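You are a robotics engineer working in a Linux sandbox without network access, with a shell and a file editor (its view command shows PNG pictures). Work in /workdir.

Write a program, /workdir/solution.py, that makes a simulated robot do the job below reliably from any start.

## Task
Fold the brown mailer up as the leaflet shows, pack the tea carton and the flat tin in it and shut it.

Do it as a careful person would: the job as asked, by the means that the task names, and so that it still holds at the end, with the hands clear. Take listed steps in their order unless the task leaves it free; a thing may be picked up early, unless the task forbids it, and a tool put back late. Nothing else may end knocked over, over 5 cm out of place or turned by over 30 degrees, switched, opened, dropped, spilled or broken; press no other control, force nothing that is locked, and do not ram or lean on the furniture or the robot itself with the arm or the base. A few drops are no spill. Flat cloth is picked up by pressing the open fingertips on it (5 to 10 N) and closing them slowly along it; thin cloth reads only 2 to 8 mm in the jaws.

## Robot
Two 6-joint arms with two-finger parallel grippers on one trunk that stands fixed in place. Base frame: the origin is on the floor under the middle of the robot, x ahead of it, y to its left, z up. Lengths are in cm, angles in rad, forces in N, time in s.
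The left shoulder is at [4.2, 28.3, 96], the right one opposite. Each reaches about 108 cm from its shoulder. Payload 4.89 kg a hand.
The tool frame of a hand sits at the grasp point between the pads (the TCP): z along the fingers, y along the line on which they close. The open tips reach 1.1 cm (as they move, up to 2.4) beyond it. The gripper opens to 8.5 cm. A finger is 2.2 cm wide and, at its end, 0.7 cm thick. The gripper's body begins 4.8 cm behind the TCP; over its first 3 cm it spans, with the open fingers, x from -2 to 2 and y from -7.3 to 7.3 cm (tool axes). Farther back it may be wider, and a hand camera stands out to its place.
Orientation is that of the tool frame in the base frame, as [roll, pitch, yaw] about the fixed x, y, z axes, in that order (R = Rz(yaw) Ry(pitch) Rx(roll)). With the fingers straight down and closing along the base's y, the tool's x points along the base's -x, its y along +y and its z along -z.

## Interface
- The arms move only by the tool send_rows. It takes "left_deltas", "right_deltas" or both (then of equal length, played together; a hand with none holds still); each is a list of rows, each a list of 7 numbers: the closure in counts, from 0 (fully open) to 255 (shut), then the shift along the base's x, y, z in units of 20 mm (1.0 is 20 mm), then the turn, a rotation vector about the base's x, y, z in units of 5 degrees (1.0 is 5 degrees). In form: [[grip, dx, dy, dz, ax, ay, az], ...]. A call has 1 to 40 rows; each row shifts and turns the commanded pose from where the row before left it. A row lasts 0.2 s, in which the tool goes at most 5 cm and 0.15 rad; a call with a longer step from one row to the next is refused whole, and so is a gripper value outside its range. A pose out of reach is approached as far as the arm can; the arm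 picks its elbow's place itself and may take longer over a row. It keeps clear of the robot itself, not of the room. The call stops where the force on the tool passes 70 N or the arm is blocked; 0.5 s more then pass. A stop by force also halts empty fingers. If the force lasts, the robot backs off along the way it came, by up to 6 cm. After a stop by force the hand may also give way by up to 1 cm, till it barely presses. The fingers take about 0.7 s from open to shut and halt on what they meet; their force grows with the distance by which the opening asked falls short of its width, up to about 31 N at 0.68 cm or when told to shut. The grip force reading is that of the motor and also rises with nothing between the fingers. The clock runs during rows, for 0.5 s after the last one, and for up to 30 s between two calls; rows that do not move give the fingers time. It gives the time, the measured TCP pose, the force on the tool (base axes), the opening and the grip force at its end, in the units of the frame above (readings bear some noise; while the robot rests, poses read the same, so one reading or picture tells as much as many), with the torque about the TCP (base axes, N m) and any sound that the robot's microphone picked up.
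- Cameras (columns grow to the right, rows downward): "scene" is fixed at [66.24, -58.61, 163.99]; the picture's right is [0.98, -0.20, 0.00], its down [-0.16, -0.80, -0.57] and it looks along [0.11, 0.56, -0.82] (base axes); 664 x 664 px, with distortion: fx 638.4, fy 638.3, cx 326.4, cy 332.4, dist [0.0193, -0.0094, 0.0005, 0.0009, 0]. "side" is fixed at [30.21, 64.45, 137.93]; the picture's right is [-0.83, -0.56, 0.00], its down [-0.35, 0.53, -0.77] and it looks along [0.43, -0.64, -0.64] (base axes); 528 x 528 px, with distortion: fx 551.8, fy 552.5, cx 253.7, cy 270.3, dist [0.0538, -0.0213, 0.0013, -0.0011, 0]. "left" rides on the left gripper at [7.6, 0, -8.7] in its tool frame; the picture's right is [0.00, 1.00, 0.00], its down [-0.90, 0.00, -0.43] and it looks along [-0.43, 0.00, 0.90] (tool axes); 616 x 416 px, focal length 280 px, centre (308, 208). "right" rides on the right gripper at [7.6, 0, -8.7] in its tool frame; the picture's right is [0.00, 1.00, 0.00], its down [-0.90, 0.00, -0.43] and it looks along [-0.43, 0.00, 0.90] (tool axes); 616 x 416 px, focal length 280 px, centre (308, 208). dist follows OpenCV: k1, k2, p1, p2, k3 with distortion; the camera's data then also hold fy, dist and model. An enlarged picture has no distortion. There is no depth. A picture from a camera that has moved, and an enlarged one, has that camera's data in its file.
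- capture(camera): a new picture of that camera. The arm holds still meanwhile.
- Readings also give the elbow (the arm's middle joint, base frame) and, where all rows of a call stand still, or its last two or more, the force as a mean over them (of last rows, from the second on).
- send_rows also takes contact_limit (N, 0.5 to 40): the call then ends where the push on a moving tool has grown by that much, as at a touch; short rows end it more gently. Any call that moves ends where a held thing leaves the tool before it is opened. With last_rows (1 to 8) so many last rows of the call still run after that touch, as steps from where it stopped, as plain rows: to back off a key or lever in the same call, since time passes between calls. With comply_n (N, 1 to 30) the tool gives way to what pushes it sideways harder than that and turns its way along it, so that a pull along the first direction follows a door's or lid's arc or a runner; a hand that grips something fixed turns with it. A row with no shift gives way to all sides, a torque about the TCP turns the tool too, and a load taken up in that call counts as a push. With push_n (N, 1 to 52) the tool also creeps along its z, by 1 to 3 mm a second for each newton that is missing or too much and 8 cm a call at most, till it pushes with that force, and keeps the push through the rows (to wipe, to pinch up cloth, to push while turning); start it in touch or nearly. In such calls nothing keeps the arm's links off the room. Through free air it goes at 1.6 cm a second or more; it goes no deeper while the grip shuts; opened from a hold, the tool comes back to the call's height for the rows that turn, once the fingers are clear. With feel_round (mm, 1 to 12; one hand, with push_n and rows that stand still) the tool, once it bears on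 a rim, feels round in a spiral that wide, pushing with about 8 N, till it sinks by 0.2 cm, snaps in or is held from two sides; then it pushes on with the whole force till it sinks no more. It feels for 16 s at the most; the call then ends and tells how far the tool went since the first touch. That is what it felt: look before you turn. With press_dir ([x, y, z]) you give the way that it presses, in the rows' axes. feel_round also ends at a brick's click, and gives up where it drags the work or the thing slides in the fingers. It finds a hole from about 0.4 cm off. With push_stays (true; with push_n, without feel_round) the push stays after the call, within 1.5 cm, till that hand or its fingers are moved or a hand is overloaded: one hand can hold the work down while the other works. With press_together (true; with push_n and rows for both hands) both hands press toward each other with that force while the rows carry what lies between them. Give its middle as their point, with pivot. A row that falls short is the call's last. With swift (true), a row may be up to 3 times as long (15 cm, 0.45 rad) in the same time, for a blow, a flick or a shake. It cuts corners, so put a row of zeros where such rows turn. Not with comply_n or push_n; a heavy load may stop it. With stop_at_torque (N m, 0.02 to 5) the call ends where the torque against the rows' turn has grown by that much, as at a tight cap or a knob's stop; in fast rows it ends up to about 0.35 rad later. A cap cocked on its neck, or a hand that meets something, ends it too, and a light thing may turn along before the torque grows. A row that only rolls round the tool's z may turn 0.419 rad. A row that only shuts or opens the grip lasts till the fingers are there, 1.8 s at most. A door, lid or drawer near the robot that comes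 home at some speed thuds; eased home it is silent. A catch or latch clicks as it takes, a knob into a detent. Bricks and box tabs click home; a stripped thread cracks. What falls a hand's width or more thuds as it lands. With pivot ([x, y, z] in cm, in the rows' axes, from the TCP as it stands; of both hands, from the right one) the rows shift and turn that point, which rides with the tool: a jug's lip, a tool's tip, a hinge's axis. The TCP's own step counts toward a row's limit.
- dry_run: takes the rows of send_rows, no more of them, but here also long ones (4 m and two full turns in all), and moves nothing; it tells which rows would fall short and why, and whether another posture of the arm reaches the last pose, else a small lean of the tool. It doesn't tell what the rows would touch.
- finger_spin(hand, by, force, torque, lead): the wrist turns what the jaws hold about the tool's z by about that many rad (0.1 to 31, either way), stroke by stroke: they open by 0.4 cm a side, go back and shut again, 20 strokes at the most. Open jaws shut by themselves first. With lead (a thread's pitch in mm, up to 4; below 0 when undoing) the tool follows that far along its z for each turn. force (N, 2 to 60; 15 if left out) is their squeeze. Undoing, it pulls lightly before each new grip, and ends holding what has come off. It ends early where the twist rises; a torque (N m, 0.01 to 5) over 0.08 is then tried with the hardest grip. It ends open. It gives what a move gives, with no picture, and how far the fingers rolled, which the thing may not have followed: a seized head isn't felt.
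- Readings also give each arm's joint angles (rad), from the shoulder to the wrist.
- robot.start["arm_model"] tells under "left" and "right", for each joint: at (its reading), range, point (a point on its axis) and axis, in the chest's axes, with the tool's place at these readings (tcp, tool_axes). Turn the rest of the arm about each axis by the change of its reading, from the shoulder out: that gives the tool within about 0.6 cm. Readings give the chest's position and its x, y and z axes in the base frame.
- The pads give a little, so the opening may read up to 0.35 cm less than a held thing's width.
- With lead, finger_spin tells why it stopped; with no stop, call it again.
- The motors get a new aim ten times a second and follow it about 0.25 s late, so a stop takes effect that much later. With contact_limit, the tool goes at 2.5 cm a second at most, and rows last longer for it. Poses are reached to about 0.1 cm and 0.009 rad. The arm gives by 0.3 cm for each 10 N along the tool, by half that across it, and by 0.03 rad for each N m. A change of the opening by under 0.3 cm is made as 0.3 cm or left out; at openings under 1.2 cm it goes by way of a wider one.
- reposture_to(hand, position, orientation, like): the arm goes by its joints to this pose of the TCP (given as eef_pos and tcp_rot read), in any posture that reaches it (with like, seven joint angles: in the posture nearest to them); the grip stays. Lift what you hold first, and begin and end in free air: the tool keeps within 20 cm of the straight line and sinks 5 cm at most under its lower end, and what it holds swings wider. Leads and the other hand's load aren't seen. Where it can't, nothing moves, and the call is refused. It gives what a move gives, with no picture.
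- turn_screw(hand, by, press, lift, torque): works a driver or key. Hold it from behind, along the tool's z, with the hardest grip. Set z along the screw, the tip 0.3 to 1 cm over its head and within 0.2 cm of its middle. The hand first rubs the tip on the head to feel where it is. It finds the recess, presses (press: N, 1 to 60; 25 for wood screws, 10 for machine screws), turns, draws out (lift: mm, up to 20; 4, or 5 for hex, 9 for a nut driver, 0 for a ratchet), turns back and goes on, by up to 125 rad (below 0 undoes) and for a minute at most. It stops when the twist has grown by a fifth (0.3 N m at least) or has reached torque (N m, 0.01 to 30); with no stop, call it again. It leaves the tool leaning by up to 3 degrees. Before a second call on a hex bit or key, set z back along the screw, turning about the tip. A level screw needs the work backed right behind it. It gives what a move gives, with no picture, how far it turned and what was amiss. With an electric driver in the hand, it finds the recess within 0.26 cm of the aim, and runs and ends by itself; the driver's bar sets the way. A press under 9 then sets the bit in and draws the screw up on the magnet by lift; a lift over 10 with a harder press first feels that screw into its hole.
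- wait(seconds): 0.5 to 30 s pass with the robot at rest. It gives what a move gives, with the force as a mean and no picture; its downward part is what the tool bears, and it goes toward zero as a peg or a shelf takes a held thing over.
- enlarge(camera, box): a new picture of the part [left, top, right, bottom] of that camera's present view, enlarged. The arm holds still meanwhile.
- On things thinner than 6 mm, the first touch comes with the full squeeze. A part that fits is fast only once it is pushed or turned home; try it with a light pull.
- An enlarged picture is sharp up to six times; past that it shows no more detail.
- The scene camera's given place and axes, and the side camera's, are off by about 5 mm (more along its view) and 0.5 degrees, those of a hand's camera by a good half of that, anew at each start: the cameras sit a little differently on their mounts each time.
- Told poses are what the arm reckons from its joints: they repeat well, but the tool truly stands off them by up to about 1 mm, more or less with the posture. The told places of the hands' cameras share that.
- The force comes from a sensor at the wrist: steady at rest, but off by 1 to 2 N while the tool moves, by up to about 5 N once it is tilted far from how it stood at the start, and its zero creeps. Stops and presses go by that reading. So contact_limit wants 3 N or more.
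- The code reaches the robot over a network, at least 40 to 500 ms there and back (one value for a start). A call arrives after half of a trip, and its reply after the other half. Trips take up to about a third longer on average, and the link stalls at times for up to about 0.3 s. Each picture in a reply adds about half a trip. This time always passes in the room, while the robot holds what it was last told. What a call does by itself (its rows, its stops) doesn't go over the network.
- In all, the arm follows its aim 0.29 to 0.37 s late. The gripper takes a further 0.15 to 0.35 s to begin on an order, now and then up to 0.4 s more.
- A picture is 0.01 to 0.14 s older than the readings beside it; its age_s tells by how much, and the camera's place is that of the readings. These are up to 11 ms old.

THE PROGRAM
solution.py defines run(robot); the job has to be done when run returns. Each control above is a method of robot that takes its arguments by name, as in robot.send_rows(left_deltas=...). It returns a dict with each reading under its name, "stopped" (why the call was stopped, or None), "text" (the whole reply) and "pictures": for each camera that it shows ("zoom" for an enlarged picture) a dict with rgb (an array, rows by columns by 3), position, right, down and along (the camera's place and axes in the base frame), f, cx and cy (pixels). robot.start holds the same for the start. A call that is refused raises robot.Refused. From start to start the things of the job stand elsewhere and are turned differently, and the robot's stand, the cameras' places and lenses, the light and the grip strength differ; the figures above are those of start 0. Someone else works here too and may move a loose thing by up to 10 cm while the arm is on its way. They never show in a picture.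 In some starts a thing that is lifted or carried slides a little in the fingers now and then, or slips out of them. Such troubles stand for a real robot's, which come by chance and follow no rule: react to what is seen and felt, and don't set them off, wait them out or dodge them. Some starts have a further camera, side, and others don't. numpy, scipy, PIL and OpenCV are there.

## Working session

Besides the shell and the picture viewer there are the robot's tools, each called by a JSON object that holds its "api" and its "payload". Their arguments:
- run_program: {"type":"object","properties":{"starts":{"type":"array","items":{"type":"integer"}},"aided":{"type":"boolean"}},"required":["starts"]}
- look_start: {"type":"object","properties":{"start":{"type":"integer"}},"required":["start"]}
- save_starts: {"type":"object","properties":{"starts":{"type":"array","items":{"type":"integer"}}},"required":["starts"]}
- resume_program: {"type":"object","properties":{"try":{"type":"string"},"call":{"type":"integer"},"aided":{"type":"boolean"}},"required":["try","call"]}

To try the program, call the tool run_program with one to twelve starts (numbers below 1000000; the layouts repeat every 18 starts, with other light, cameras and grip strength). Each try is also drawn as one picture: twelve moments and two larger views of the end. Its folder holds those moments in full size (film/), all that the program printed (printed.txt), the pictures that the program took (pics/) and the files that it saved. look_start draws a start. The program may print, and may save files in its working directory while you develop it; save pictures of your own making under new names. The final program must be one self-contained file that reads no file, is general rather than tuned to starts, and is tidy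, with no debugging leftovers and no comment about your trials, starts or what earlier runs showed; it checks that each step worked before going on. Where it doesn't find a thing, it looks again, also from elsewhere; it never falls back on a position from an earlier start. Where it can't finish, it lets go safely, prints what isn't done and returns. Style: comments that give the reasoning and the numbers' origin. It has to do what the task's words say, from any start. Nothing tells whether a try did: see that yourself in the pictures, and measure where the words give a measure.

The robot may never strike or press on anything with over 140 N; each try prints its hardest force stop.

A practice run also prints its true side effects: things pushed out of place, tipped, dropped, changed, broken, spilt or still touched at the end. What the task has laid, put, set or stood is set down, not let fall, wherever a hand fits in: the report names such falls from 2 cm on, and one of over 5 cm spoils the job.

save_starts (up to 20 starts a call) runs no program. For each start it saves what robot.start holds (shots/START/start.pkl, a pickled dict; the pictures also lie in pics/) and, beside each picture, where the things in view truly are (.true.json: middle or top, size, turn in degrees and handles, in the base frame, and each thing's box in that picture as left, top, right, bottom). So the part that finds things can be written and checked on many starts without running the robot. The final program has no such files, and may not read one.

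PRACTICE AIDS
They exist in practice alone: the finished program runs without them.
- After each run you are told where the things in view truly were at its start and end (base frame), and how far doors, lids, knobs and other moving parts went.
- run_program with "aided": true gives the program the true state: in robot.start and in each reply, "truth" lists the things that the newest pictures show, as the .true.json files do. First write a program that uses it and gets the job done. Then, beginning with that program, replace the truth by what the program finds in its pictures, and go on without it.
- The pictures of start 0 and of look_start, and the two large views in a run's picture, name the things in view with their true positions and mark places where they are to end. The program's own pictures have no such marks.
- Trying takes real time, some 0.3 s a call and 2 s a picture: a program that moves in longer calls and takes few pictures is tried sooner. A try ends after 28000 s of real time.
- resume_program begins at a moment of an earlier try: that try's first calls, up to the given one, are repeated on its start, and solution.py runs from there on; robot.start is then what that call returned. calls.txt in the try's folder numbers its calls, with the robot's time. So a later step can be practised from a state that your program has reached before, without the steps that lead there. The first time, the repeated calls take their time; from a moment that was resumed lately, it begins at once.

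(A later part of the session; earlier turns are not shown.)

```bash
cd /workdir; cat src/shim_log.py src/shim_run.py src/shim_truth.py; cat dev/mkres.py; cat src/res.py; ls dev
```

```text
# ---- development shim: logging against truth
import pickle, time as _time
TN={'floor':None,'flap':'tuck flap','left wing':'left lid wing','right wing':'right lid wing'}
class Dev:
    truth={}; now={}; n=0; sim=False; noise=0; rng=np.random.default_rng(0); extra=True; tray=0
    @classmethod
    def log(c,*a):
        if c.sim: __import__('builtins').print(*a)
        else:
            with open('log.txt','a') as f: __import__('builtins').print(*a,file=f)
    @classmethod
    def note(c,r):
        if r.get('truth'): c.now={t['name'].replace('brown mailer ',''):t for t in r['truth']}; c.truth.update(c.now)
        if r.get('heard'): c.log('   HEARD',r['heard'])
        if r.get('stopped'): c.log('   STOP',r['stopped'][:90])
    @classmethod
    def pose(c):
        T=c.truth; m=T['brown mailer']; a=m['yaw']+90
        if 'left outer wall' in c.now and 'right outer wall' in c.now:
            d=np.array(T['left outer wall']['pivot'])-T['right outer wall']['pivot']; a2=np.degrees(np.arctan2(-d[0],d[1])); a=(a+2*a2)/3 if abs(a-a2)<2 else a2
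        return dict(x=m['centre'][0],y=m['centre'][1],z=74.,yaw=a)
    @classmethod
    def angles(c,T=None):
        T=T or c.truth; return {n:T[TN.get(n,n)]['now'] for n in PANELS if TN.get(n,n) in T}
def print(*a):
    Dev.log('>>',*a)
    if not Dev.sim: __import__('builtins').print(*a)
_note=Arms.note
def note(self,r): Dev.note(r); _note(self,r)
Arms.note=note
sh=lambda n:''.join(w[0] for w in n.split()).upper()
def mark(s,tag):
    f=lambda a:'('+' '.join('%.1f'%x for x in a)+')'; o,A=s.frame(s.side); m=s.arms.measured(s.worker); tip=(m.p+m.R[:,2]*tip_reach(m.w)-o)@A
    t=f"{s.arms.reading['clock']:.0f} {s.worker[0]} {tag}: tip{f(tip)} w{m.w:.2f} F{f(s.force())} H{np.linalg.norm(s.arms.force(s.holder)):.0f}"
    if tag.startswith('LOOK'): t=f"{s.arms.reading['clock']:.0f} {s.worker[0]} {tag}: at{f([s.state[k] for k in ('x','y','z','yaw')])} "+' '.join(f'{sh(n).lower()}={s.state[n]:.0f}' for n in PANELS if abs(s.state[n])>1.5 and s.state[n]!=90)
    if 'brown mailer' in Dev.truth:
        p=Dev.pose(); d=(np.array([p['x'],p['y'],o[2]])-o)@A; t+=f" box{f([d[0],d[1],p['yaw']-s.state['yaw'],Dev.truth['brown mailer']['tilt']])} "
        t+=' '.join(f'{sh(n)}={a:.0f}' for n,a in Dev.angles(Dev.now).items() if abs(a)>1.5 and abs(a-90)>1.5)
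    if tag.split()[0] in('grip','lifted','high','over','low','out','down'):
        t+=' ff%.0f'%s.arms.reading[s.worker+'_finger_force']
        for n in('tea carton','flat tin'):
            if n in Dev.now:
                g=Dev.now[n]; near=np.linalg.norm(g['centre']-m.p)<7
                t+=' '+n[:3]+f([*((g['centre']-o)@A),(g['yaw']+45)%90-45,g['tilt']])+('in'+f((g['centre']-m.p)@m.R) if near else '')
    Dev.log(t)
    if Dev.sim: s.arms.robot.shot(tag)
Job.mark=mark
_look=Job.look
def look(s,e=None):
    t=_time.process_time()
    try: p=_look(s,e)
    except Trouble: s.mark('LOOK failed %.2f'%getattr(s.eyes,'share',0)); raise
    s.mark('LOOK n%d %.2f %.0fs'%(len(p),getattr(s.eyes,'share',0),_time.process_time()-t)); return p
Job.look=look
_ai=Arms.__init__
def ai(s,r): _ai(s,r); Dev.arms=s
Arms.__init__=ai
_take=Eyes.take
def take(s,hand):
    import traceback
    r=s.robot.capture(camera=hand); Dev.note(r); s.arms=Dev.arms
    where=[f.name for f in traceback.extract_stack() if hasattr(Job,f.name)]
    pickle.dump(dict(picture=r['pictures'][hand],hand=hand,pose=tuple(s.arms.measured(hand)),other=tuple(s.arms.measured('left' if hand=='right' else 'right')),truth=dict(Dev.truth),now=list(Dev.now),state=dict(s.state),mounts={k:v.copy() for k,v in s.mounts.items()},goods={g.name:v for g,v in s.goods.items()},where=where,clock=s.arms.reading['clock']),open('look%02d.pkl'%Dev.n,'wb')); Dev.n+=1
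    return Picture(r['pictures'][hand],s.mounts[hand])
Eyes.take=take
_fg=Eyes.find_goods
def fg(s,p):
    f=_fg(s,p)
    for g,q in f.items():
        t=Dev.truth.get(g.name); Dev.log('   good',g.name,np.round(q,1),'' if not t else 'err %s'%np.round([*(q[:2]-t['centre'][:2]),(q[3]-t['yaw']+90)%180-90],1))
    if not f: Dev.log('   no good')
    return f
Eyes.find_goods=fg
_cal=Eyes.calibrate
def cal(s,p):
    r=_cal(s,p); Dev.log('   calibrate',r,{k:round(s.state[k],2) for k in('x','y','z','yaw')},{k:np.round(v,2).tolist() for k,v in s.mounts.items()}); return r
Eyes.calibrate=cal
_run=run
def run(robot):
    import traceback
    Dev.note(robot.start)
    try: _run(robot)
    except Exception: Dev.log(traceback.format_exc()); raise
# ---- development shim: truth instead of vision (replica)
def find_good(picture,good,z,held=False):
    t=Dev.truth[good.name]; return np.array([*t['centre'][:2],t['centre'][2]-good.size[2]/2,t['yaw']])
def is_at(p,good,place): return np.linalg.norm((find_good(0,good,0)-place)[:2])<1
def block(good,place,margin=0):
    return np.array(list(product((-.5,.5),(-.5,.5),(0,1))))*good.size@rot(Z,place[3]).T+place[:3]
class Eyes:
    def __init__(s,robot):
        s.robot=robot; s.state=dict.fromkeys(PANELS,0.); s.state.update(z=74.); s.goods={}; Dev.sim=type(robot).__name__=='Sim'; Dev.note(robot.start)
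    def take(s,hand): return None
    def set(s):
        p=Dev.pose(); p.pop('z')
        for k,m in(('x',1),('y',1),('yaw',4)): p[k]+=Dev.noise*m*Dev.rng.normal()
        s.state.update(p); s.state.update(Dev.angles()); return True
    def find_blank(s,p): s.state['z']=74.4; return s.set()
    def calibrate(s,p): return s.set()
    def track(s,p,e):
        s.set()
        for n in PANELS:
            if n.split(' ',1)[-1] in SIDE_PARTS and abs(s.state[n]-90)<15: s.state[n]=90
        return True
    def find_goods(s,p):
        for g in(TEA,TIN): s.goods[g]=find_good(0,g,0); s.goods[g][2]=s.state['z']
        return s.goods
    def is_packed(s,p,g): return np.linalg.norm(find_good(0,g,0)[:2]-[s.state['x'],s.state['y']])<4
"""python dev/mkres.py run look 'code' -> src/res.py"""
import sys,pickle,numpy as np
d=pickle.load(open(f'/workdir/runs/{sys.argv[1]}/look{int(sys.argv[2]):02d}.pkl','rb'))
st={k:float(v) for k,v in d['state'].items()}
open('/workdir/src/res.py','w').write(f'''
def _run(robot):
    j=Job(robot); j.state.update({st}); j.side={1 if d['hand']=='left' else -1}
    for h,m in { {k:v.tolist() for k,v in d['mounts'].items()} }.items(): j.eyes.mounts[h][:]=m
    for g in(TEA,TIN): j.eyes.goods[g]=np.array({ {k:v.tolist() for k,v in d['goods'].items()} }[g.name])
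    exec({sys.argv[3]!r},{{**globals(),'j':j}})
''')

def _run(robot):
    j=Job(robot); j.state.update({'x': 44.25545084331777, 'y': -9.101768498149791, 'yaw': 1.3160657227666175, 'z': 73.93638527984251, 'floor': 0.0, 'back wall': 89.40449318286453, 'front wall': 88.80488305392036, 'lid': -1.090216784456207, 'flap': 0.0, 'left front ear': 84.73137670583208, 'left back ear': 81.76737093581741, 'left wing': 0.0, 'left outer wall': 90.0, 'left wall top': 90.0, 'left inner wall': 90.0, 'left front tab': 0.0, 'left back tab': 0.0, 'right front ear': 84.23491235073767, 'right back ear': 89.25287032804208, 'right wing': 0.0, 'right outer wall': 90.0, 'right wall top': 90.0, 'right inner wall': 90.0, 'right front tab': 0.0, 'right back tab': 0.0}); j.side=-1
    for h,m in {'left': [0.05401451399633206, -0.030172068787649397, 0.16784777957135516, -0.04862352619491896, -0.16011820259870502, -0.048672118858165046], 'right': [-0.033805267670679436, 0.1005899556540489, 0.05246712500603673, 0.12187355874509438, -0.06076891522115488, -0.08824192528139681]}.items(): j.eyes.mounts[h][:]=m
    for g in(TEA,TIN): j.eyes.goods[g]=np.array({'flat tin': [36.59702764864648, -38.27822277347025, 73.93640551469471, 106.16667007886733], 'tea carton': [36.04095459901633, 18.397746712586674, 73.93456395356866, 5.617741120549918]}[g.name])
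    exec('j.pack(TIN,j.lay_tin)',{**globals(),'j':j})
arms.py
body.py
body2.py
build.sh
core.py
ds.py
e1.py
e2.py
e3.py
e4.py
e5.py
e6.py
e7.py
e8.py
e9.py
full.txt
g0.py
g1.py
g2.py
g3.py
g4.py
g5.py
g5b.py
g6.py
g7.py
g8.py
go.py
go2.py
kin.py
lay.py
lib0.py
m1.py
m2.py
m3.py
mkres.py
moved.py
o1.py
out
packsheet.py
prof.py
pry.txt
r1.py
r3.py
reach.py
reach2.py
rep.py
roll.txt
roll2.txt
sheet.py
sim.py
st.py
st1.py
st2.py
t1.py
t2.py
t3.py
t4.py
t5.py
util.py
v1.py
v2.py
v3.py
v4.py
v5.py
v6.py
w1.py
```

```bash
cd /workdir; for r in runs/*; do if [ -f $r/log.txt ] && grep -q " grip" $r/log.txt; then echo -n "${r#runs/} "; fi; done; echo; grep -h ">>" runs/*/log.txt | sort | uniq -c | sort -rn | head -30; grep -h "STOP" runs/*/log.txt | cut -c1-70 | sed 's/[0-9]\+/N/g' | sort | uniq -c | sort -rn | head
```

```text
019_start12 020_start20 020_start31 020_start32 020_start8 023_start11 024_start38 024_start48 025_start54 025_start59 025_start61 025_start67 028_start75 028_start76 028_start78 028_start80 028_start81 028_start82 028_start88 029_start101 029_start102 029_start104 029_start105 029_start107 029_start73 029_start88 029_start92 031_start88 032_start123 032_start96 
     23 >> The mailer is folded, packed and shut.
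      7 >> lay_tea: the tea carton has been moved
      5 >> lay_tin: the flat tin is out of reach
      5 >> lay_tea: the tea carton is out of reach
      5 >> fold_ears: the right hand does not get there
      5 >> crease_walls: there is no card in the jaws
      4 >> fold_ears: the right front ear is at -17 degrees
      2 >> roll_side: the left outer wall is at 52 degrees
      2 >> roll_side: the left outer wall is at 51 degrees
      2 >> Giving up: the tea carton does not get into the mailer. Not done: pack the tea carton, pack the flat tin, shut the lid
      1 >> tuck_flap: the flap is at 69 degrees
      1 >> roll_side: the right outer wall is at 44 degrees
      1 >> lay_tin: the flat tin lay out of reach
      1 >> fold_wing: the left wing is at 84 degrees
      1 >> fold_wing: the left wing is at 83 degrees
      1 >> crease_walls: the front wall is at 4 degrees
      1 >> crease_walls: the front wall is at 3 degrees
      1 >> crease_walls: the front wall is at 2 degrees
      1 >> crease_walls: the front wall is at 1 degrees
      1 >> crease_walls: the front wall is at -1 degrees
      1 >> Giving up: the tea carton is not to be seen. Not done: find the things, raise the front and back walls, turn the ears in, roll and lock the side walls, pack the tea carton, pack the flat tin, shut the lid
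      1 >> Giving up: the right hand does not get there. Not done: turn the ears in, roll and lock the side walls, pack the tea carton, pack the flat tin, shut the lid
      1 >> Giving up: the right front ear does not stay folded. Not done: turn the ears in, roll and lock the side walls, pack the tea carton, pack the flat tin, shut the lid
      1 >> Giving up: the left outer wall does not stay folded. Not done: roll and lock the side walls, pack the tea carton, pack the flat tin, shut the lid
      1 >> Giving up: the left hand does not get there. Not done: pack the tea carton, pack the flat tin, shut the lid
      1 >> Giving up: the front wall does not stay folded. Not done: raise the front and back walls, turn the ears in, roll and lock the side walls, pack the tea carton, pack the flat tin, shut the lid
      1 >> Giving up: the flat tin does not get into the mailer. Not done: pack the flat tin, shut the lid
     37    STOP stopped in row N (left hand): the force on the tool changed b
     24    STOP stopped in row N (right hand): the force on the tool changed 
     18    STOP stopped in row N (left hand): the held thing left the tool; th
     12 STOP stopped in row N (right hand): the held thing left the tool; the 
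     12    STOP stopped in row N (right hand): the held thing left the tool; t
     11    STOP stopped in row N (right hand): the held thing left the tool; 
     10    STOP stopped in row N (left hand): the held thing left the tool; t
      6 STOP stopped in row N (left hand): the held thing left the tool; the c
      2    STOP stopped in row N (right hand): the force on the tool changed b
      1 STOP stopped in row N (right hand): the arm was blocked (arm near the
```

```bash
cd /workdir; grep -h -E " (grip|high|over|low|out):" runs/033_start*/log.txt | sed -e 's/box([^)]*)//' -e 's/ [A-Z][A-Z]*=-\?[0-9]*//g' | cut -c1-190 | head -52
```

```text
(no output)
```

```bash
cd /workdir; wc -l dev/sim.py dev/go.py dev/go2.py; sed -n 1,200p dev/sim.py | cut -c1-260; cat dev/go2.py | cut -c1-240; nproc
```

```text
  267 dev/sim.py
   34 dev/go.py
   38 dev/go2.py
  339 total
"""Local replica: blank, items, two compliant grippers; same send_rows interface."""
import numpy as np, mujoco, pickle, json, cv2, time
from scipy.spatial.transform import Rotation as Rot
from scipy.spatial import ConvexHull
H=('left','right'); TZ=74.0
def mir(p): return [(u,-v) for u,v in p]
def box(u0,u1,v0,v1): return [(u0,v0),(u1,v0),(u1,v1),(u0,v1)]
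def panels():
    P={}
    base=[box(-5.55,5.53,-8.15,8.15)]
    for s in(1,-1):
        base+=[box(-5.55,5.53,s*8.6,s*9.09)]+[box(a,b,s*8.15,s*8.6) for a,b in((-5.55,-4.05),(-1.75,1.75),(4.05,5.53))]
    P['base']=(None,None,None,base,0)
    P['front wall']=('base',(-5.55,0),(0,1),[box(-11.8,-5.55,1,8.75),box(-11.8,-5.55,-8.75,-1),box(-10.8,-5.55,-1,1)],17.5)
    P['back wall']=('base',(5.53,0),(0,-1),[box(5.53,11.84,-8.75,8.75)],17.5)
    P['lid']=('back wall',(11.84,0),(0,-1),[box(11.84,22.6,-7.95,7.95)],15.9)
    P['tuck flap']=('lid',(22.6,0),(0,-1),[[(22.6,-7.45),(26.2,-7.45),(27.2,-7.15),(27.9,-6.45),(28.2,-5.4),(28.2,5.4),(27.9,6.45),(27.2,7.15),(26.2,7.45),(22.6,7.45)]],14.9)
    ear=[(0,.43),(0,6.05),(2.6,5.85),(5.05,4.5),(5.05,.65),(4.7,.33)]
    for n,s in(('left',1),('right',-1)):
        f=(lambda p:p) if s>0 else mir
        P[n+' front ear']=('front wall',(0,s*8.74),(s,0),[f([(-5.55-h,8.74+l) for l,h in ear])],5.75)
        P[n+' back ear']=('back wall',(0,s*8.74),(s,0),[f([(5.53+h,8.74+l) for l,h in ear])],5.75)
        P[n+' outer wall']=('base',(0,s*9.09),(s,0),[f([(-5.55,9.09),(5.53,9.09),(5.65,9.5),(5.65,15.37),(-5.65,15.37),(-5.65,9.5)])],11.1)
        P[n+' wall top']=(n+' outer wall',(0,s*15.37),(s,0),[f(box(-5.2,5.2,15.37,16.06))],10.4)
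        tabs=[f([(k*1.85,22),(k*3.95,22),(k*3.75,22.3),(k*2.05,22.3)]) for k in(1,-1)]
        P[n+' inner wall']=(n+' wall top',(0,s*16.06),(s,0),[f([(-5.2,16.06),(5.2,16.06),(5,22),(-5,22)])]+tabs,10.4)
        P[n+' lid wing']=('lid',(0,s*7.95),(s,0),[f([(12.1,7.95),(12.6,9.6),(14,11.2),(16.5,13.2),(20.1,13.2),(21.9,7.95)])],9.8)
    return P
PAN=panels()
S=lambda a,k=0.01:' '.join('%.6g'%(x*k) for x in np.ravel(a))
def circ(y,z,r,n=8): return [(y+r*np.cos(a),z+r*np.sin(a)) for a in np.arange(n)*2*np.pi/n]
def prism(yz,x): return [(s*x,y,z) for y,z in yz for s in(1,-1)]
def cyl(r,z0,z1,n=14): return [(r*np.cos(a),r*np.sin(a),z) for a in np.arange(n)*2*np.pi/n for z in(z0,z1)]
def cube(c,h,R=np.eye(3)): return [tuple(np.array(c)+R@(np.array([i,j,k])*h)) for i in(1,-1) for j in(1,-1) for k in(1,-1)]
CR=np.array([[0.9,0,0.43],[0,1,0],[-0.43,0,0.9]]).T
GM=dict(base=cyl(3.75,-1,3.8)+prism([(4.2,5.5),(-4.2,5.5),(1.8,9.0),(-1.8,9.0),(3.6,7),(-3.6,7)],1.5),
  wrist=cyl(3.9,-14,-1), driver=prism(circ(0,0,.7)+circ(3.15,-.37,.6),.5), coupler=prism(circ(0,0,.6)+circ(.61,4.72,.6),1.35),
  spring=prism(circ(0,0,.6)+circ(3.7,4.4,.6),1.9),
  follower=prism(circ(0,0,.6)+circ(-1.8,.65,.6),1.3)+prism([(-1.25,3.7),(-1.42,4.45),(-1.8,4.45)],.75),
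  small=cube((-4.2,0,3.64),np.array([1.1,1.35,2.0])), cam=cube((7.6+.43*1.6,0,5.14-.9*1.6),np.array([1.4,2.1,1.4]),Rot.from_euler('y',-25.5,degrees=True).as_matrix()),
  brk=[(x,y,z+d) for x,z in((3.5,1.3),(7.3,3.1)) for y in(1,-1) for d in(.4,-.4)])
def xml(lay,mu):
    A=[];mesh=lambda n,v:A.append(f'<mesh name="{n}" vertex="{S(v)}"/>')
    for n,v in GM.items(): mesh('g'+n,v)
    def panel(n,org):
        par,pt,ax,polys,L=PAN[n]; k=n.replace(' ','_')
        o=np.array(pt if pt else (0,0),float)
        if par is None:
            q=Rot.from_euler('z',lay['yaw'],degrees=True).as_quat()[[3,0,1,2]]
            s=f'<body name="{k}" pos="{S([*lay["xy"],TZ+.15])}" quat="{S(q,1)}"><joint type="free" armature="0.00002"/>'
        else:
            s=f'<body name="{k}" pos="{S([*(o-org),0])}"><joint name="{k}" axis="{ax[0]} {ax[1]} 0" armature="0.00004" damping="0.003" frictionloss="{0.00075*L}" stiffness="1"/>'
        for i,p in enumerate(polys):
            p=np.array(p)-o
            if len(p)==4 and len(set(p[:,0].round(3)))==2 and len(set(p[:,1].round(3)))==2:
                s+=f'<geom class="card" type="box" pos="{S([*p.mean(0),0])}" size="{S([*np.ptp(p,axis=0)/2,.15])}"/>'
            else:
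                mesh(f'{k}{i}',[(a,b,z) for a,b in p for z in(-.15,.15)]); s+=f'<geom class="card" type="mesh" mesh="{k}{i}"/>'
        for c in PAN:
            if PAN[c][0]==n: s+=panel(c,o)
        return s+'</body>'
    B=panel('base',None); EQ='';EX='';AC='';TE=''
    for n,(xy,yaw,size,m) in lay['items'].items():
        q=Rot.from_euler('z',yaw,degrees=True).as_quat()[[3,0,1,2]]
        B+=f'<body name="{n}" pos="{S([*xy,TZ+size[2]/2])}" quat="{S(q,1)}"><joint type="free"/><geom type="box" size="{S(np.array(size)/2)}" mass="{m}" rgba="{"0.1 0.6 0.2 1" if n[0]=="t" else "0.8 0.1 0.1 1"}" contype="1" conaffinity="7"/></body>'
    for h,ct,ca,col in(('left',2,5,'.3 .35 .6 1'),('right',4,3,'.55 .3 .3 1')):
        g=lambda m:f'<geom type="mesh" mesh="g{m}" mass="0" contype="{ct}" conaffinity="{ca}" rgba="{col}" friction="0.5" priority="1"/>'
        I=lambda m,p,d:f'<inertial mass="{m}" pos="{p}" diaginertia="{d} {d} {d}"/>'
        F=''
        for f,q in(('a','1 0 0 0'),('b','0 0 0 1')):
            k=h+f; s=1 if f=='a' else -1
            pad=''.join(f'<geom type="box" pos="0 -0.0026 {z}" size="0.011 0.004 0.009375" mass="0" friction="{fr}" priority="1" contype="{ct}" conaffinity="{ca}" rgba=".8 .8 .8 1"/>' for z,fr in((0.028125,mu['pad']),(0.009375,mu['pad']-.1)))
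            F+=f'''<body name="{k}d" pos="0 {s*0.0306011} 0.054904" quat="{q}" gravcomp="1">{I(.009,'0 .0177 .001',2e-6)}<joint name="{k}d" axis="1 0 0" range="0 0.8" armature="0.005" damping="0.1" solimplimit="0.95 0.99 0.001" solreflimit="0.005 1"/>{g('drive
            <body name="{k}c" pos="0 0.0315 -0.0037" gravcomp="1">{I(.014,'0 .003 .023',4e-6)}<joint axis="1 0 0" range="-0.02 0" armature="0.001" solimplimit="0.95 0.99 0.001" solreflimit="0.005 1"/>{g('coupler')}</body></body>
            <body name="{k}s" pos="0 {s*0.0132} 0.0609" quat="{q}" gravcomp="1">{I(.022,'0 .018 .021',8e-6)}<joint axis="1 0 0" range="-0.2967 0.8" armature="0.001" stiffness="0.05" springref="2.62" damping="0.00125"/>{g('spring')}
            <body name="{k}f" pos="0 0.055 0.0375" gravcomp="1">{I(.0125,'0 -.011 .0125',2.5e-6)}<joint axis="1 0 0" range="-0.872664 0.872664" armature="0.001" pos="0 -0.018 0.0065" solimplimit="0.95 0.99 0.001" solreflimit="0.005 1"/>{g('follower')}
            <body name="{k}p" pos="0 -0.0189 0.01352" gravcomp="1">{I(.0035,'0 -.0025 .0185',4e-7)}{pad}</body></body></body>'''
            EQ+=f'<connect anchor="0 0 0" body1="{k}f" body2="{k}c" solimp="0.95 0.99 0.001" solref="0.005 1"/>'
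        EQ+=f'<joint joint1="{h}ad" joint2="{h}bd" solimp="0.95 0.99 0.001" solref="0.005 1"/>'
        TE+=f'<fixed name="{h}"><joint joint="{h}ad" coef="0.5"/><joint joint="{h}bd" coef="0.5"/></fixed>'
        AC+=f'<general name="{h}" tendon="{h}" biastype="affine" forcerange="-3.6 3.6" gainprm="60 0 0" biasprm="0 -60 -3"/>'
        J=''.join(f'<joint name="{h}t{i}" type="slide" axis="{a}" stiffness="{k}" damping="250"/>' for i,(a,k) in enumerate((('1 0 0',4000),('0 1 0',4000),('0 0 1',3333))))
        J+=''.join(f'<joint axis="{a}" stiffness="33" damping="1.5" armature="0.01"/>' for a in('1 0 0','0 1 0','0 0 1'))
        B+=f'''<body name="{h}car" pos="0 0 2" gravcomp="1"><joint name="{h}car" type="free"/>{I(1e5,'0 0 0',1e4)}
        <body name="{h}" gravcomp="1">{J}{I(1,'0 0 0',.002)}<body name="{h}base" pos="0 0 -0.1384">{I(.001,'0 0 0',1e-6)}{''.join(g(m) for m in('base','wrist','small','cam','brk'))}{F}</body></body></body>'''
    e=lay['edge']
    c,y=lay['leaflet']; Q=Rot.from_euler('z',y+90,degrees=True); mesh('leaf',[Q.apply([a,b,z])+[c[0],c[1],TZ] for b in(-21,21) for a,z in((-9.65,0),(9.65,26.5),(9.65,0))])
    B+='<body name="leaflet"><geom type="mesh" mesh="leaf" contype="1" conaffinity="7" rgba=".9 .9 .9 1" group="3"/></body>'
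    B+=f'<geom name="table" type="box" pos="{S([e+40,0,TZ-2])}" size="{S([40,75,2])}" friction="{mu["table"]}" priority="2" contype="1" conaffinity="7" rgba=".75 .7 .6 1"/>'
    return f'''<mujoco><compiler angle="radian"/><option timestep="0.001" integrator="implicitfast" cone="elliptic" impratio="10" iterations="60" noslip_iterations="2" tolerance="1e-12"><flag multiccd="enable"/></option>
    <default><geom solref="0.003 1" solimp="0.97 0.998 0.0003" friction="0.3"/><default class="card"><geom density="200" contype="1" conaffinity="7" friction="{mu['card']}" rgba=".7 .5 .3 1"/></default></default>
    <asset>{''.join(A)}</asset><worldbody>{B}</worldbody><tendon>{TE}</tendon><equality>{EQ}</equality><actuator>{AC}</actuator></mujoco>'''
def EDGE(m):
    a=np.radians(m['yaw']+90); P=np.vstack([p for v in PAN.values() for p in v[3]]); return m['centre'][0]+max((P@[np.cos(a),-np.sin(a)]).min()-.5,-17)
def layout(n):
    s=pickle.load(open(f'/workdir/shots/{n%18}/start.pkl','rb')); T={}
    import glob
    for f in glob.glob(f'/workdir/shots/{n%18}/pics/*.true.json'):
        for t in json.load(open(f))['things']: T[t['name']]=t
    m=T['brown mailer']
    it={}
    for k,nm,size,ms,side in(('tea','tea carton',(10,5.4,2),.04,1),('flat','flat tin',(8,5,1.9),.06,-1)):
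        t=T.get(nm); it[k]=(t['centre'][:2],t['yaw'],t['size'],ms) if t else ([m['centre'][0],m['centre'][1]+side*32],0,size,ms)
    lf=T.get('mailer leaflet'); lf=(lf['centre'],lf['yaw']) if lf else ([m['centre'][0]+42,m['centre'][1]+4],-86)
    return dict(leaflet=lf,xy=m['centre'][:2],yaw=m['yaw']+90,edge=EDGE(m),items=it,start=s)
class Refused(Exception): pass
class Sim:
    Refused=Refused; quiet=0
    def __init__(s,n=11,keep=.69,stiff=1.0,card=.45,table=.3,pad=.8,lay=None,arms=True):
        s.lay=layout(n); s.lay.update(lay or {})
        s.m=m=mujoco.MjModel.from_xml_string(xml(s.lay,dict(card=card,table=table,pad=pad))); s.d=d=mujoco.MjData(m)
        s.names=[n for n in PAN if PAN[n][0]]; s.jid=np.array([m.joint(n.replace(' ','_')).id for n in s.names]); s.qa=m.jnt_qposadr[s.jid]
        s.My=np.array([PAN[n][4] for n in s.names])*0.01*stiff*.92; s.keep=keep; s.hi=np.full(len(s.names),14.5); s.lo=0*s.hi
        s.cmd={};s.car={};s.goal={};s.gq={h:0.0 for h in H}; s.log=[]; s.maxf=0; s.film=[]; s.watch=None; s.warn=set(); s.gnext={h:[] for h in H}
        for h in H:
            st=s.lay['start']; p=np.array(st[h+'_eef_pos']); R=Rot.from_euler('xyz',st[h+'_tcp_rot'])
            j=m.joint(h+'car'); s.car[h]=(j.qposadr[0],j.dofadr[0]); a=s.car[h][0]
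            d.qpos[a:a+3]=p/100; d.qpos[a+3:a+7]=R.as_quat()[[3,0,1,2]]; s.cmd[h]=(p,R); s.goal[h]=0.0
        s.arms=None
        if arms:
            from arms import Arms
            s.arms=Arms(s.lay['start'])
        s.crease(); s.run(20); s.start=s.reply(); s.start['arm_model']=s.lay['start']['arm_model']
    def save(s): return pickle.dumps((s.d.qpos.copy(),s.d.qvel.copy(),s.d.time,s.hi,s.lo,s.cmd,s.goal,s.gq,s.arms and s.arms.q))
    def load(s,b):
        q,v,s.d.time,s.hi,s.lo,s.cmd,s.goal,s.gq,aq=pickle.loads(b); s.d.qpos[:]=q; s.d.qvel[:]=v
        if s.arms and aq: s.arms.q=aq
        s.crease(); mujoco.mj_forward(s.m,s.d); am=s.start['arm_model']; s.start=s.reply(); s.start['arm_model']=am
    def crease(s,dt=0):
        th=np.degrees(s.d.qpos[s.qa]); y=14.5; im=s.keep-.085
        s.hi=np.maximum(s.hi,th); s.lo=np.where(th>=s.hi-1e-9,np.maximum(s.lo,im*(th-y)),s.lo)
        t=s.keep*(th-y); s.lo=np.where(t>s.lo,s.lo+(t-s.lo)*min(1,dt/3),s.lo)
        back=th<s.lo-y; s.lo=np.where(back,th+y,s.lo); s.hi=np.where(back,np.maximum(y,np.minimum(s.hi,s.lo/im+y)),s.hi)
        M=s.My*np.interp(s.hi,[14.5,20,45],[1.3,1.38,1.1]); span=s.hi-im*(s.hi-y)
        s.m.qpos_spring[s.qa]=np.radians(s.lo); s.m.jnt_stiffness[s.jid]=M/np.radians(span)
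        for h in H:
            k=[s.names.index(f'{h} {p}') for p in('outer wall','wall top','inner wall')]
            if th[k[0]]>86 and th[k[1]]+th[k[2]]>174 and th[k[2]]<97: s.m.qpos_spring[s.qa[k]]=np.pi/2; s.m.jnt_stiffness[s.jid[k]]=1.5
    def carpose(s,h):
        a=s.car[h][0]; q=s.d.qpos; return q[a:a+3]*100,Rot.from_quat(q[a+3:a+7][[1,2,3,0]])
    def aim(s,h,p,R,T):
        c,Rc=s.carpose(h); b=s.car[h][1]; s.d.qvel[b:b+3]=(p-c)/100/T; s.d.qvel[b+3:b+6]=(Rc.inv()*R).as_rotvec()/T
    def run(s,n,chk=None):
        for i in range(n):
            for k,h in enumerate(H):
                while s.gnext[h] and s.gnext[h][0][0]<=s.d.time: s.goal[h]=s.gnext[h].pop(0)[1]
                s.gq[h]+=np.clip(s.goal[h]-s.gq[h],-.0115,.0115); s.d.ctrl[k]=s.gq[h]
            mujoco.mj_step(s.m,s.d,10); s.crease(.01)
            if chk and i%2 and chk(): return True
        if s.watch: s.watch(s)
    def force(s,h):
        a=s.car[h][0]+7; return s.d.body(h+'car').xmat.reshape(3,3)@(s.d.qpos[a:a+3]*[4000,4000,3333])
    def torque(s,h):
        a=s.car[h][0]+10; return s.d.body(h+'car').xmat.reshape(3,3)@(s.d.qpos[a:a+3]*33)
    def width(s,h):
        R=s.d.body(h).xmat.reshape(3,3); f=lambda k:s.d.body(h+k+'p').xpos+s.d.body(h+k+'p').xmat.reshape(3,3)@[0,-.0066,.028]
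        return max(0,100*(f('a')-f('b'))@R[:,1])
    def angles(s): return dict(zip(s.names,np.degrees(s.d.qpos[s.qa])))
    def reply(s,stopped=None,text=''):
        r=dict(stopped=stopped,text=text,clock=s.d.time,pictures={})
        for k,h in enumerate(H):
            b=s.d.body(h); r[h+'_eef_pos']=list((b.xpos*100).round(2)); r[h+'_tcp_rot']=list(Rot.from_matrix(b.xmat.reshape(3,3)).as_euler('xyz').round(3))
            r[h+'_force']=list(s.force(h).round(2)); r[h+'_ft_torque']=list(s.torque(h).round(2)); r[h+'_width']=round(s.width(h),2); r[h+'_finger_force']=abs(s.d.actuator_force[k])/3.6*31
            r[h+'_joint angles']=list(s.arms.q7(h)) if s.arms else [0]*7
        T=[]
        for n,b in(('brown mailer','base'),('tea carton','tea'),('flat tin','flat')):
            b=s.d.body(b); R=b.xmat.reshape(3,3); y=np.degrees(np.arctan2(R[1,0],R[0,0]))
            T.append(dict(name=n,size=(10,5.4,2) if n[0]=='t' else (8,5,1.9),centre=(b.xpos*100).round(2).tolist(),yaw=round(y-90*(n[0]=='b'),2),tilt=round(np.degrees(np.arccos(min(1,R[2,2]))),1)))
        for n,a in s.angles().items():
            j=s.d.joint(n.replace(' ','_')); T.append(dict(name='brown mailer '+n,now=a,pivot=list(j.xanchor*100),axis=list(j.xaxis)))
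        A=s.angles(); L={h for h in H if A[h+' outer wall']>86 and A[h+' wall top']+A[h+' inner wall']>174 and A[h+' inner wall']<97}
        if L-getattr(s,'locked',L): r['heard']='click, click'
        s.locked=L
        r['truth']=T; return r
    def q_of(s,g):
        if g>=255: return 0.87
        w=8.5*(1-g/255); return np.radians(40.06)-np.arcsin((w/2-.55)/5.75)
    def send_rows(s,left_deltas=None,right_deltas=None,contact_limit=None,**kw):
        assert not kw,kw
        rows={h:np.array(r,float) for h,r in zip(H,(left_deltas,right_deltas)) if r is not None}; N=len(next(iter(rows.values())))
        for r in rows.values():
            if not 1<=N<=40 or len(r)!=N or np.linalg.norm(r[:,1:4],axis=1).max()>2.5001 or np.linalg.norm(r[:,4:],axis=1).max()>1.72: raise Refused('row too long')
        f0={h:s.force(h) for h in H}; stop=None; text=''
        for i in range(N):
            T=.2; new=dict(s.cmd); mov={}
            for h,r in rows.items():
                p,R=s.cmd[h]; new[h]=(p+r[i,1:4]*2,Rot.from_rotvec(np.radians(r[i,4:]*5))*R); L=np.linalg.norm(r[i,1:4])*2
                q=s.q_of(r[i,0]); last=s.gnext[h][-1][1] if s.gnext[h] else s.goal[h]
                if q!=last:
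                    s.gnext[h].append((s.d.time,q))
                    if not r[i,1:].any(): T=max(T,abs(q-last)/1.15+.1)
                if L>1e-6: mov[h]=r[i,1:4]*2/L
                if contact_limit: T=max(T,L/2.5)
            if s.arms:
                for w in s.arms.step({h:(p,R.as_matrix()) for h,(p,R) in new.items()},{h:s.width(h) for h in H}):
                    if w[0] not in s.warn: s.warn.add(w[0]); print('  !! ARMS t=%.1f'%s.d.time,w)
            n=int(round(T/.01))
            for h in H: s.aim(h,*new[h],n*.01)
            def chk():
                for h in H:
"""python go2.py 'code' [from=state] [to=state] [n=11] [view=az,el,rad;...] key=value...   (replica, src/ parts)"""
import sys,os; from sim import *
import sim
a=dict(x.split('=',1) for x in sys.argv[2:]); G={}
for f in ['p1_arms','p2_model','p4_job','shim_log','shim_truth']: exec(compile(open(f'../src/{f}.py').read(),f,'exec'),G)
views=[eval(v) for v in a.pop('view','-40,25,18').split(';')]; fr=a.pop('from',None); to=a.pop('to',None); out=a.pop('out','a'); cols=int(a.pop('cols',5)); con=a.pop('con',None); px=int(a.pop('px',330)); every=float(a.pop('every',0)); G['De
a.setdefault('card','.8'); s=Sim(**{k:eval(v) for k,v in a.items()}); ims=[]; extra=None
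if fr: b,extra=pickle.load(open(f'out/{fr}.s2','rb')); s.load(b)
pr=lambda c:c and print('     ',str(c).replace("'",''))
def shot(tag):
    if con: pr({k:v for k,v in s.contacts(.3).items() if not k.startswith('world')})
    if not every: ims.extend(s.draw(*v,n=px,label=tag) for v in views)
last=[s.d.time]; free=[False]; hit=set()
def watch(s):
    if free[0]:
        for k in s.contacts(.05):
            w=j.worker
            if any(x.startswith(w) and '_' not in x for x in k.split('-')) and k not in hit: hit.add(k); print('   !! touch while looking',k)
    if every and s.d.time-last[0]>every: last[0]=s.d.time; ims.extend(s.draw(*v,n=px,label='%.1f'%s.d.time) for v in views)
s.watch=watch; s.shot=shot; j=G['j']=G['Job'](s); G['sim']=s; j.eyes.set(); j.eyes.find_goods(0)
_look=G['Job'].look
def look(j,e=None):
    free[0]=True; hit.clear(); p=_look(j,e); free[0]=False; return p
G['Job'].look=look
P=G['Pose']
if extra: j.side=extra['side']; j.arms.aim={h:P(*p) for h,p in extra['aim'].items()}; j.holds={h:(G[w],P(*l),[P(*p) for p in o]) for h,(w,l,o) in extra['holds'].items()}; j.state['z']=extra['z']
def save(to): pickle.dump((s.save(),dict(side=j.side,aim={h:tuple(p) for h,p in j.arms.aim.items()},z=j.state['z'],holds={h:(w.__name__,tuple(l),[tuple(p) for p in o]) for h,(w,l,o) in j.holds.items()})),open(f'out/{to}.s2','wb'))
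def setang(**k):
    for n,v in k.items():
        n=next(x for x in s.names if ''.join(w[0] for w in x.split()).upper()==n); i=s.names.index(n)
        s.d.qpos[s.qa[i]]=np.radians(v); s.lo[i]=v; s.hi[i]=max(14.5,v/(s.keep-.085)+14.5) if v>0 else 14.5
    s.crease(); s.run(30); G['Dev'].note(s.reply()); j.eyes.set()
G['setang']=setang; G['save']=save; t=time.time()
try: exec(sys.argv[1],G)
finally:
    if ims: sheet(ims,f'out/{out}.png',cols)
print('real %.0f s, sim %.0f s, max force %.0f'%(time.time()-t,s.d.time,s.maxf))
if to: save(to)
2
```

```bash
cd /workdir; sed -n 200,267p dev/sim.py | cut -c1-240; ls -lt dev/out/*.s2 | head -20; tail -5 dev/full.txt | cut -c1-200
```

```text
                for h in H:
                    f=s.force(h); a=np.linalg.norm(f); s.maxf=max(s.maxf,a)
                    if a>70 or contact_limit and h in mov and -(f-f0[h])@mov[h]>contact_limit: return True
            if s.run(n,chk):
                stop=f'stopped in row {i+1}: '+('the force passed its limit' if max(np.linalg.norm(s.force(h)) for h in H)>70 else 'contact as was asked'); s.cmd={h:s.carpose(h) for h in H}
                for h in mov: s.cmd[h]=(s.cmd[h][0]+(s.force(h)-f0[h])/50*.7,s.cmd[h][1])
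                break
            s.cmd=new
        for h in H: s.aim(h,*s.cmd[h],.1)
        s.run(10)
        for h in H: s.aim(h,*s.cmd[h],.4)
        s.run(40); return s.reply(stop,text)
    def dry_run(s,left_deltas=None,right_deltas=None):
        import copy
        rows={h:np.array(r,float) for h,r in zip(H,(left_deltas,right_deltas)) if r is not None}; A=copy.deepcopy(s.arms); A.margin=0; cmd=dict(s.cmd); bad=[]
        for i in range(len(next(iter(rows.values())))):
            for k in range(8):
                for h,r in rows.items():
                    p,R=cmd[h]; cmd[h]=(p+r[i,1:4]*2/8,Rot.from_rotvec(np.radians(r[i,4:]*5/8))*R)
                bad+=A.step({h:(p,R.as_matrix()) for h,(p,R) in cmd.items()},{h:s.width(h) for h in H})
        if bad: print('   dry run:',bad[0])
        return dict(text='would fall short' if bad else 'every row is in reach')
    def wait(s,seconds):
        for h in H: s.aim(h,*s.cmd[h],1)
        s.run(100)
        for h in H: s.aim(h,*s.cmd[h],.3)
        s.crease(3*(1-np.exp(-max(0,seconds-1.3)/3))); s.run(30); return s.reply()
    def contacts(s,least=.2):
        o={}; f=np.zeros(6)
        for i,c in enumerate(s.d.contact):
            mujoco.mj_contactForce(s.m,s.d,i,f); k=tuple(s.m.body(s.m.geom_bodyid[g]).name for g in c.geom); o[k]=o.get(k,0)+f[0]
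        return {'-'.join(k):round(float(v),1) for k,v in o.items() if v>least and not(s.quiet and all(('wall' in n or 'ear' in n or n in('base','tea','flat')) for n in k) or s.quiet and k[0]=='front_wall' and k[1][-1]=='p' and v>25)}
    def solids(s):
        m,d=s.m,s.d
        if not hasattr(s,'hulls'):
            s.hulls=[]
                if m.geom_type[g]==7: k=m.geom_dataid[g]; V=m.mesh_vert[m.mesh_vertadr[k]:m.mesh_vertadr[k]+m.mesh_vertnum[k]].astype(float)
                else: V=np.array(cube((0,0,0),m.geom_size[g]))
                s.hulls.append(faces(V*100))
        return [([(P@d.geom_xmat[g].reshape(3,3).T+d.geom_xpos[g]*100) for P in F],m.geom_rgba[g,:3],m.geom(g).name=='table') for g,F in enumerate(s.hulls) if m.geom_group[g]!=3]
    def draw(s,az=-40,el=25,rad=20,c=None,n=400,label=''):
        b=s.d.body('base'); B=b.xmat.reshape(3,3); yaw=np.arctan2(B[1,0],B[0,0]); C=b.xpos*100+Rot.from_euler('z',yaw).apply(c if c is not None else (0,0,7))
        return render(s.solids(),C,yaw+np.radians(az),np.radians(el),rad,n,label)
def faces(V):
    hull=ConvexHull(V); out=[]; seen=[]
    for e in hull.equations:
        if any(np.allclose(e,k,atol=1e-3) for k in seen): continue
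        seen.append(e); P=V[np.abs(V@e[:3]+e[3])<2e-3]; c=P.mean(0); a=P[0]-c; b=np.cross(e[:3],a)
        out.append(P[np.argsort(np.arctan2((P-c)@b,(P-c)@a))])
    return out
def render(solids,C,az,el,rad,n,label=''):
    f=np.array([np.cos(az)*np.cos(el),np.sin(az)*np.cos(el),-np.sin(el)]); r=np.array([np.sin(az),-np.cos(az),0]); M=np.array([r,np.cross(f,r),f]); k=n/2/rad
    im=np.full((n,n,3),235,np.uint8); Z=np.full((n,n),1e9,np.float32); ID=np.zeros((n,n),np.int32); Lg=np.array([-.3,-.6,-.74]); fid=0
    for F,col,tab in solids:
        for P in F:
            Q=(P-C)@M.T; N=np.cross(Q[1]-Q[0],Q[2]-Q[0]); N/=np.linalg.norm(N)+1e-12
            if N[2]>-1e-3: continue
            p=Q[:,:2]*k+n/2; x0,y0=np.maximum(p.min(0).astype(int),0); x1,y1=np.minimum(p.max(0).astype(int)+2,n)
            if x1<=x0 or y1<=y0: continue
            mk=np.zeros((y1-y0,x1-x0),np.uint8); cv2.fillConvexPoly(mk,((p-[x0,y0])*16).astype(np.int32),1,8,4)
            xs=(np.arange(x0,x1)-n/2)/k; ys=(np.arange(y0,y1)-n/2)/k
            z=np.clip((N@Q[0]-N[0]*xs[None]-N[1]*ys[:,None])/N[2],Q[:,2].min(),Q[:,2].max()); w=(mk>0)&(z<Z[y0:y1,x0:x1]); fid+=1
            Z[y0:y1,x0:x1][w]=z[w]; ID[y0:y1,x0:x1][w]=fid; im[y0:y1,x0:x1][w]=np.clip(255*col*(.6+.6*max(0,N@Lg)),0,255)
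    e=(ID!=np.roll(ID,1,0))|(ID!=np.roll(ID,1,1)); im[e]=im[e]*.6
    cv2.putText(im,label,(3,14),0,.45,(0,0,255),1); return im
def sheet(ims,path,cols=4):
    ims=list(ims)+[ims[0]*0]*(-len(ims)%cols); cv2.imwrite(path,np.vstack([np.hstack(ims[i:i+cols]) for i in range(0,len(ims),cols)])[...,::-1])
-rw-r--r-- 1 agent agent 3712 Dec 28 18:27 dev/out/s4.s2
-rw-r--r-- 1 agent agent 2859 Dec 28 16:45 dev/out/s7.s2
-rw-r--r-- 1 agent agent 3515 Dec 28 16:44 dev/out/s6.s2
-rw-r--r-- 1 agent agent 2839 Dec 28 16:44 dev/out/s5.s2
-rw-r--r-- 1 agent agent 3383 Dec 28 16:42 dev/out/s3.s2
-rw-r--r-- 1 agent agent 3383 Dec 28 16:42 dev/out/s2.s2
-rw-r--r-- 1 agent agent 2842 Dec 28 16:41 dev/out/s0.s2
-rw-r--r-- 1 agent agent 3643 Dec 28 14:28 dev/out/s9.s2
-rw-r--r-- 1 agent agent 3643 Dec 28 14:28 dev/out/s8.s2
-rw-r--r-- 1 agent agent 3180 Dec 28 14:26 dev/out/s1.s2
j.survey(); save('s0'); j.raise_walls(); save('s2'); j.turn_ears_in(); save('s3'); j.lock_sides(); save('s5'); j.pack(TEA,j.lay_tea); save('s6'); j.pack(TIN,j.lay_tin); save('s7'); j.shut()
```

```bash
cd /workdir/dev; cp ../src/p4_job.py out/p4_job_v1.py; cp ../src/p3_vision.py out/p3_vision_v1.py; timeout 560 python go2.py "j.survey(); save('s0'); j.raise_walls(); save('s2'); j.turn_ears_in(); save('s3'); j.lock_sides(); save('s5'); j.pack(TEA,j.lay_tea); save('s6'); j.pack(TIN,j.lay_tin); save('s7'); j.shut()" n=4 px=200 cols=9 2>&1 | tail -32 | cut -c1-200
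```

```text
362 r seat: tip(0.0 8.6 6.6) w0.00 F(0.5 -0.4 31.6) H8 box(-0.2 -0.1 0.8 0.0) 
370 r LOOK n2 0.00 1s: at(50.8 -1.2 74.0 1.4) bw=86 fw=90 lfe=90 lbe=90 rfe=90 rbe=90 box(0.0 0.0 0.0 0.0) BW=86
385 l down: tip(4.0 35.9 1.3) w7.78 F(0.0 0.0 -0.0) H0 box(0.0 0.0 0.0 0.0) BW=88 ff2 tea(6.0 33.2 1.0 38.0 0.0)in(-3.2 0.0 2.6) fla(4.8 -31.8 1.0 -36.0 0.0)
387 l grip: tip(4.1 35.8 0.6) w5.39 F(-0.1 0.2 0.8) H0 box(0.0 0.0 0.0 0.0)  ff14 tea(6.0 33.2 1.0 38.0 0.0)in(-3.2 -0.0 2.6) fla(4.8 -31.8 1.0 -36.0 0.0)
391 l high: tip(-3.0 23.0 4.2) w5.40 F(0.0 0.0 -0.4) H0 box(0.0 0.0 0.0 0.0)  ff14 tea(-3.0 19.8 3.6 1.4 17.2)in(-3.2 0.0 2.6) fla(4.8 -31.8 1.0 -36.0 0.0)
393 l over: tip(-1.5 3.6 11.4) w5.40 F(0.0 0.0 -0.4) H0 box(0.0 0.0 -0.0 0.0)  ff14 tea(-1.5 0.4 10.8 2.3 17.5)in(-3.2 0.0 2.7) fla(4.8 -31.8 1.0 -36.0 0.0)
398 l low: tip(0.1 3.6 3.5) w5.40 F(-0.0 0.7 1.1) H0 box(0.0 0.0 -0.0 0.0) BW=86 ff14 tea(0.2 0.4 2.9 2.3 17.3)in(-3.2 -0.0 2.6) fla(4.8 -31.8 1.0 -36.0 0.0)
401 l out: tip(-2.0 3.6 11.0) w5.62 F(0.0 0.0 -0.0) H0 box(0.0 0.0 -0.0 0.0)  ff2 tea(0.2 1.0 1.3 2.7 0.0) fla(4.8 -31.8 1.0 -36.0 0.0)
405 l LOOK n2 0.00 1s: at(50.9 -1.2 74.0 1.4) bw=90 fw=90 lfe=90 lbe=90 rfe=90 rbe=90 box(0.0 0.0 0.0 0.0) 
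416 r down: tip(4.8 31.8 1.2) w7.37 F(0.0 0.0 -0.0) H0 box(0.0 0.0 0.0 0.0) BW=84 ff2 tea(0.2 -0.9 1.3 2.7 0.0) fla(4.8 31.8 1.0 -36.0 0.0)in(-0.0 -0.0 1.8)
418 r grip: tip(4.8 31.8 0.6) w5.00 F(-0.1 -0.1 0.8) H0 box(0.0 0.0 0.0 0.0) BW=84 ff14 tea(0.2 -0.9 1.3 2.7 0.0) fla(4.8 31.8 1.0 -36.0 0.0)in(-0.0 -0.0 1.8)
422 r high: tip(-3.0 23.0 4.3) w5.00 F(0.0 0.0 -0.6) H0 box(0.0 0.0 0.0 0.0) BW=84 ff14 tea(0.2 -0.9 1.3 2.7 0.0) fla(-3.0 23.0 4.6 1.4 4.0)in(-0.0 -0.0 1.8)
425 r over: tip(-0.6 -0.3 10.0) w5.00 F(0.0 0.0 -0.6) H0 box(0.0 0.0 0.0 0.0) BW=84 ff14 tea(0.2 -0.9 1.3 2.7 0.0) fla(-0.6 -0.3 10.3 1.4 0.1)in(-0.0 0.0 1.8)
425 r u=0.41: tip(-0.6 -0.3 10.0) w5.00 F(0.0 0.0 -0.6) H0 box(0.0 0.0 0.0 0.0) BW=84
   STOP stopped in row 9: contact as was asked
430 r low: tip(0.4 -0.3 2.9) w5.00 F(0.1 0.0 2.0) H0 box(0.0 0.0 -0.0 0.0) BW=84 ff14 tea(0.2 -0.9 1.3 2.7 0.0)in(0.4 0.6 3.7) fla(0.4 -0.3 3.3 1.4 0.0)in(-0.0 -0.0 1.8)
433 r out: tip(-4.6 7.7 18.2) w6.14 F(0.0 0.0 -0.0) H0 box(0.0 0.0 -0.0 0.0) BW=84 ff2 tea(0.2 -0.9 1.3 2.7 0.0) fla(0.4 -0.3 3.3 1.4 0.0)
437 r LOOK n2 0.00 1s: at(50.9 -1.2 74.0 1.4) bw=84 fw=89 lfe=90 lbe=90 rfe=90 rbe=90 box(0.0 0.0 0.0 0.0) BW=84
452 r wing: tip(4.9 5.5 11.2) w1.45 F(0.9 4.1 0.6) H4 box(0.1 -0.1 0.8 0.7) BW=92 L=-2 RW=159
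456 r set: tip(4.7 17.8 16.1) w5.49 F(0.0 0.0 -0.0) H1 box(0.0 -0.0 0.1 0.0) RW=102
459 r LOOK n2 0.00 2s: at(50.9 -1.2 74.0 1.4) bw=89 fw=90 lfe=90 lbe=90 rfe=90 rbe=90 rw=102 box(0.0 0.0 0.0 0.0) RW=102
475 l wing: tip(5.0 5.5 11.2) w1.45 F(1.0 4.3 0.6) H4 box(0.1 -0.1 -0.7 0.6) BW=92 L=-2 LW=159 RW=103
479 l set: tip(4.7 17.8 16.2) w5.49 F(0.0 0.0 -0.0) H1 box(0.0 -0.0 -0.1 0.0) LW=102 RW=102
482 l LOOK n2 0.00 1s: at(50.9 -1.2 74.0 1.3) bw=89 fw=90 lfe=90 lbe=90 lw=102 rfe=90 rbe=90 rw=102 box(0.0 0.0 0.0 0.0) LW=102 RW=102
487 l pinch: tip(5.7 3.0 20.2) w0.29 F(0.0 0.2 0.3) H1 box(0.0 0.0 -0.0 0.0) LW=102 RW=102
495 l set: tip(0.5 6.0 23.7) w2.86 F(0.0 0.0 -0.0) H1 box(0.0 0.0 -0.0 0.0) BW=88 F=37 LW=102 RW=101
498 l LOOK n2 0.00 1s: at(51.0 -1.2 74.0 1.3) bw=88 fw=90 f=37 lfe=90 lbe=90 lw=102 rfe=90 rbe=90 rw=101 box(0.0 0.0 0.0 0.0) BW=88 F=37 LW=102 RW=101
518 l 162: tip(-1.9 0.0 11.1) w3.70 F(-4.5 0.1 3.4) H3 box(0.4 0.0 0.1 0.0) BW=92 L=50 F=115 LW=101 RW=101
520 l 181: tip(-2.7 0.0 8.4) w3.91 F(-5.2 0.1 1.8) H4 box(0.4 0.0 0.2 0.0) BW=92 L=69 F=115 LW=101 RW=101
525 l 96: tip(-4.3 0.0 6.4) w5.75 F(-1.3 -0.6 11.5) H0 box(0.2 0.0 0.1 0.0) FW=83 L=92 F=88 LW=101 RW=101
531 l LOOK n2 0.00 1s: at(51.1 -1.2 74.0 1.4) bw=92 fw=83 l=88 f=91 lfe=90 lbe=90 lw=101 rfe=90 rbe=90 rw=101 box(0.0 0.0 0.0 0.0) BW=92 FW=83 L=88 LW=101 RW=101
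real 167 s, sim 533 s, max force 42
```

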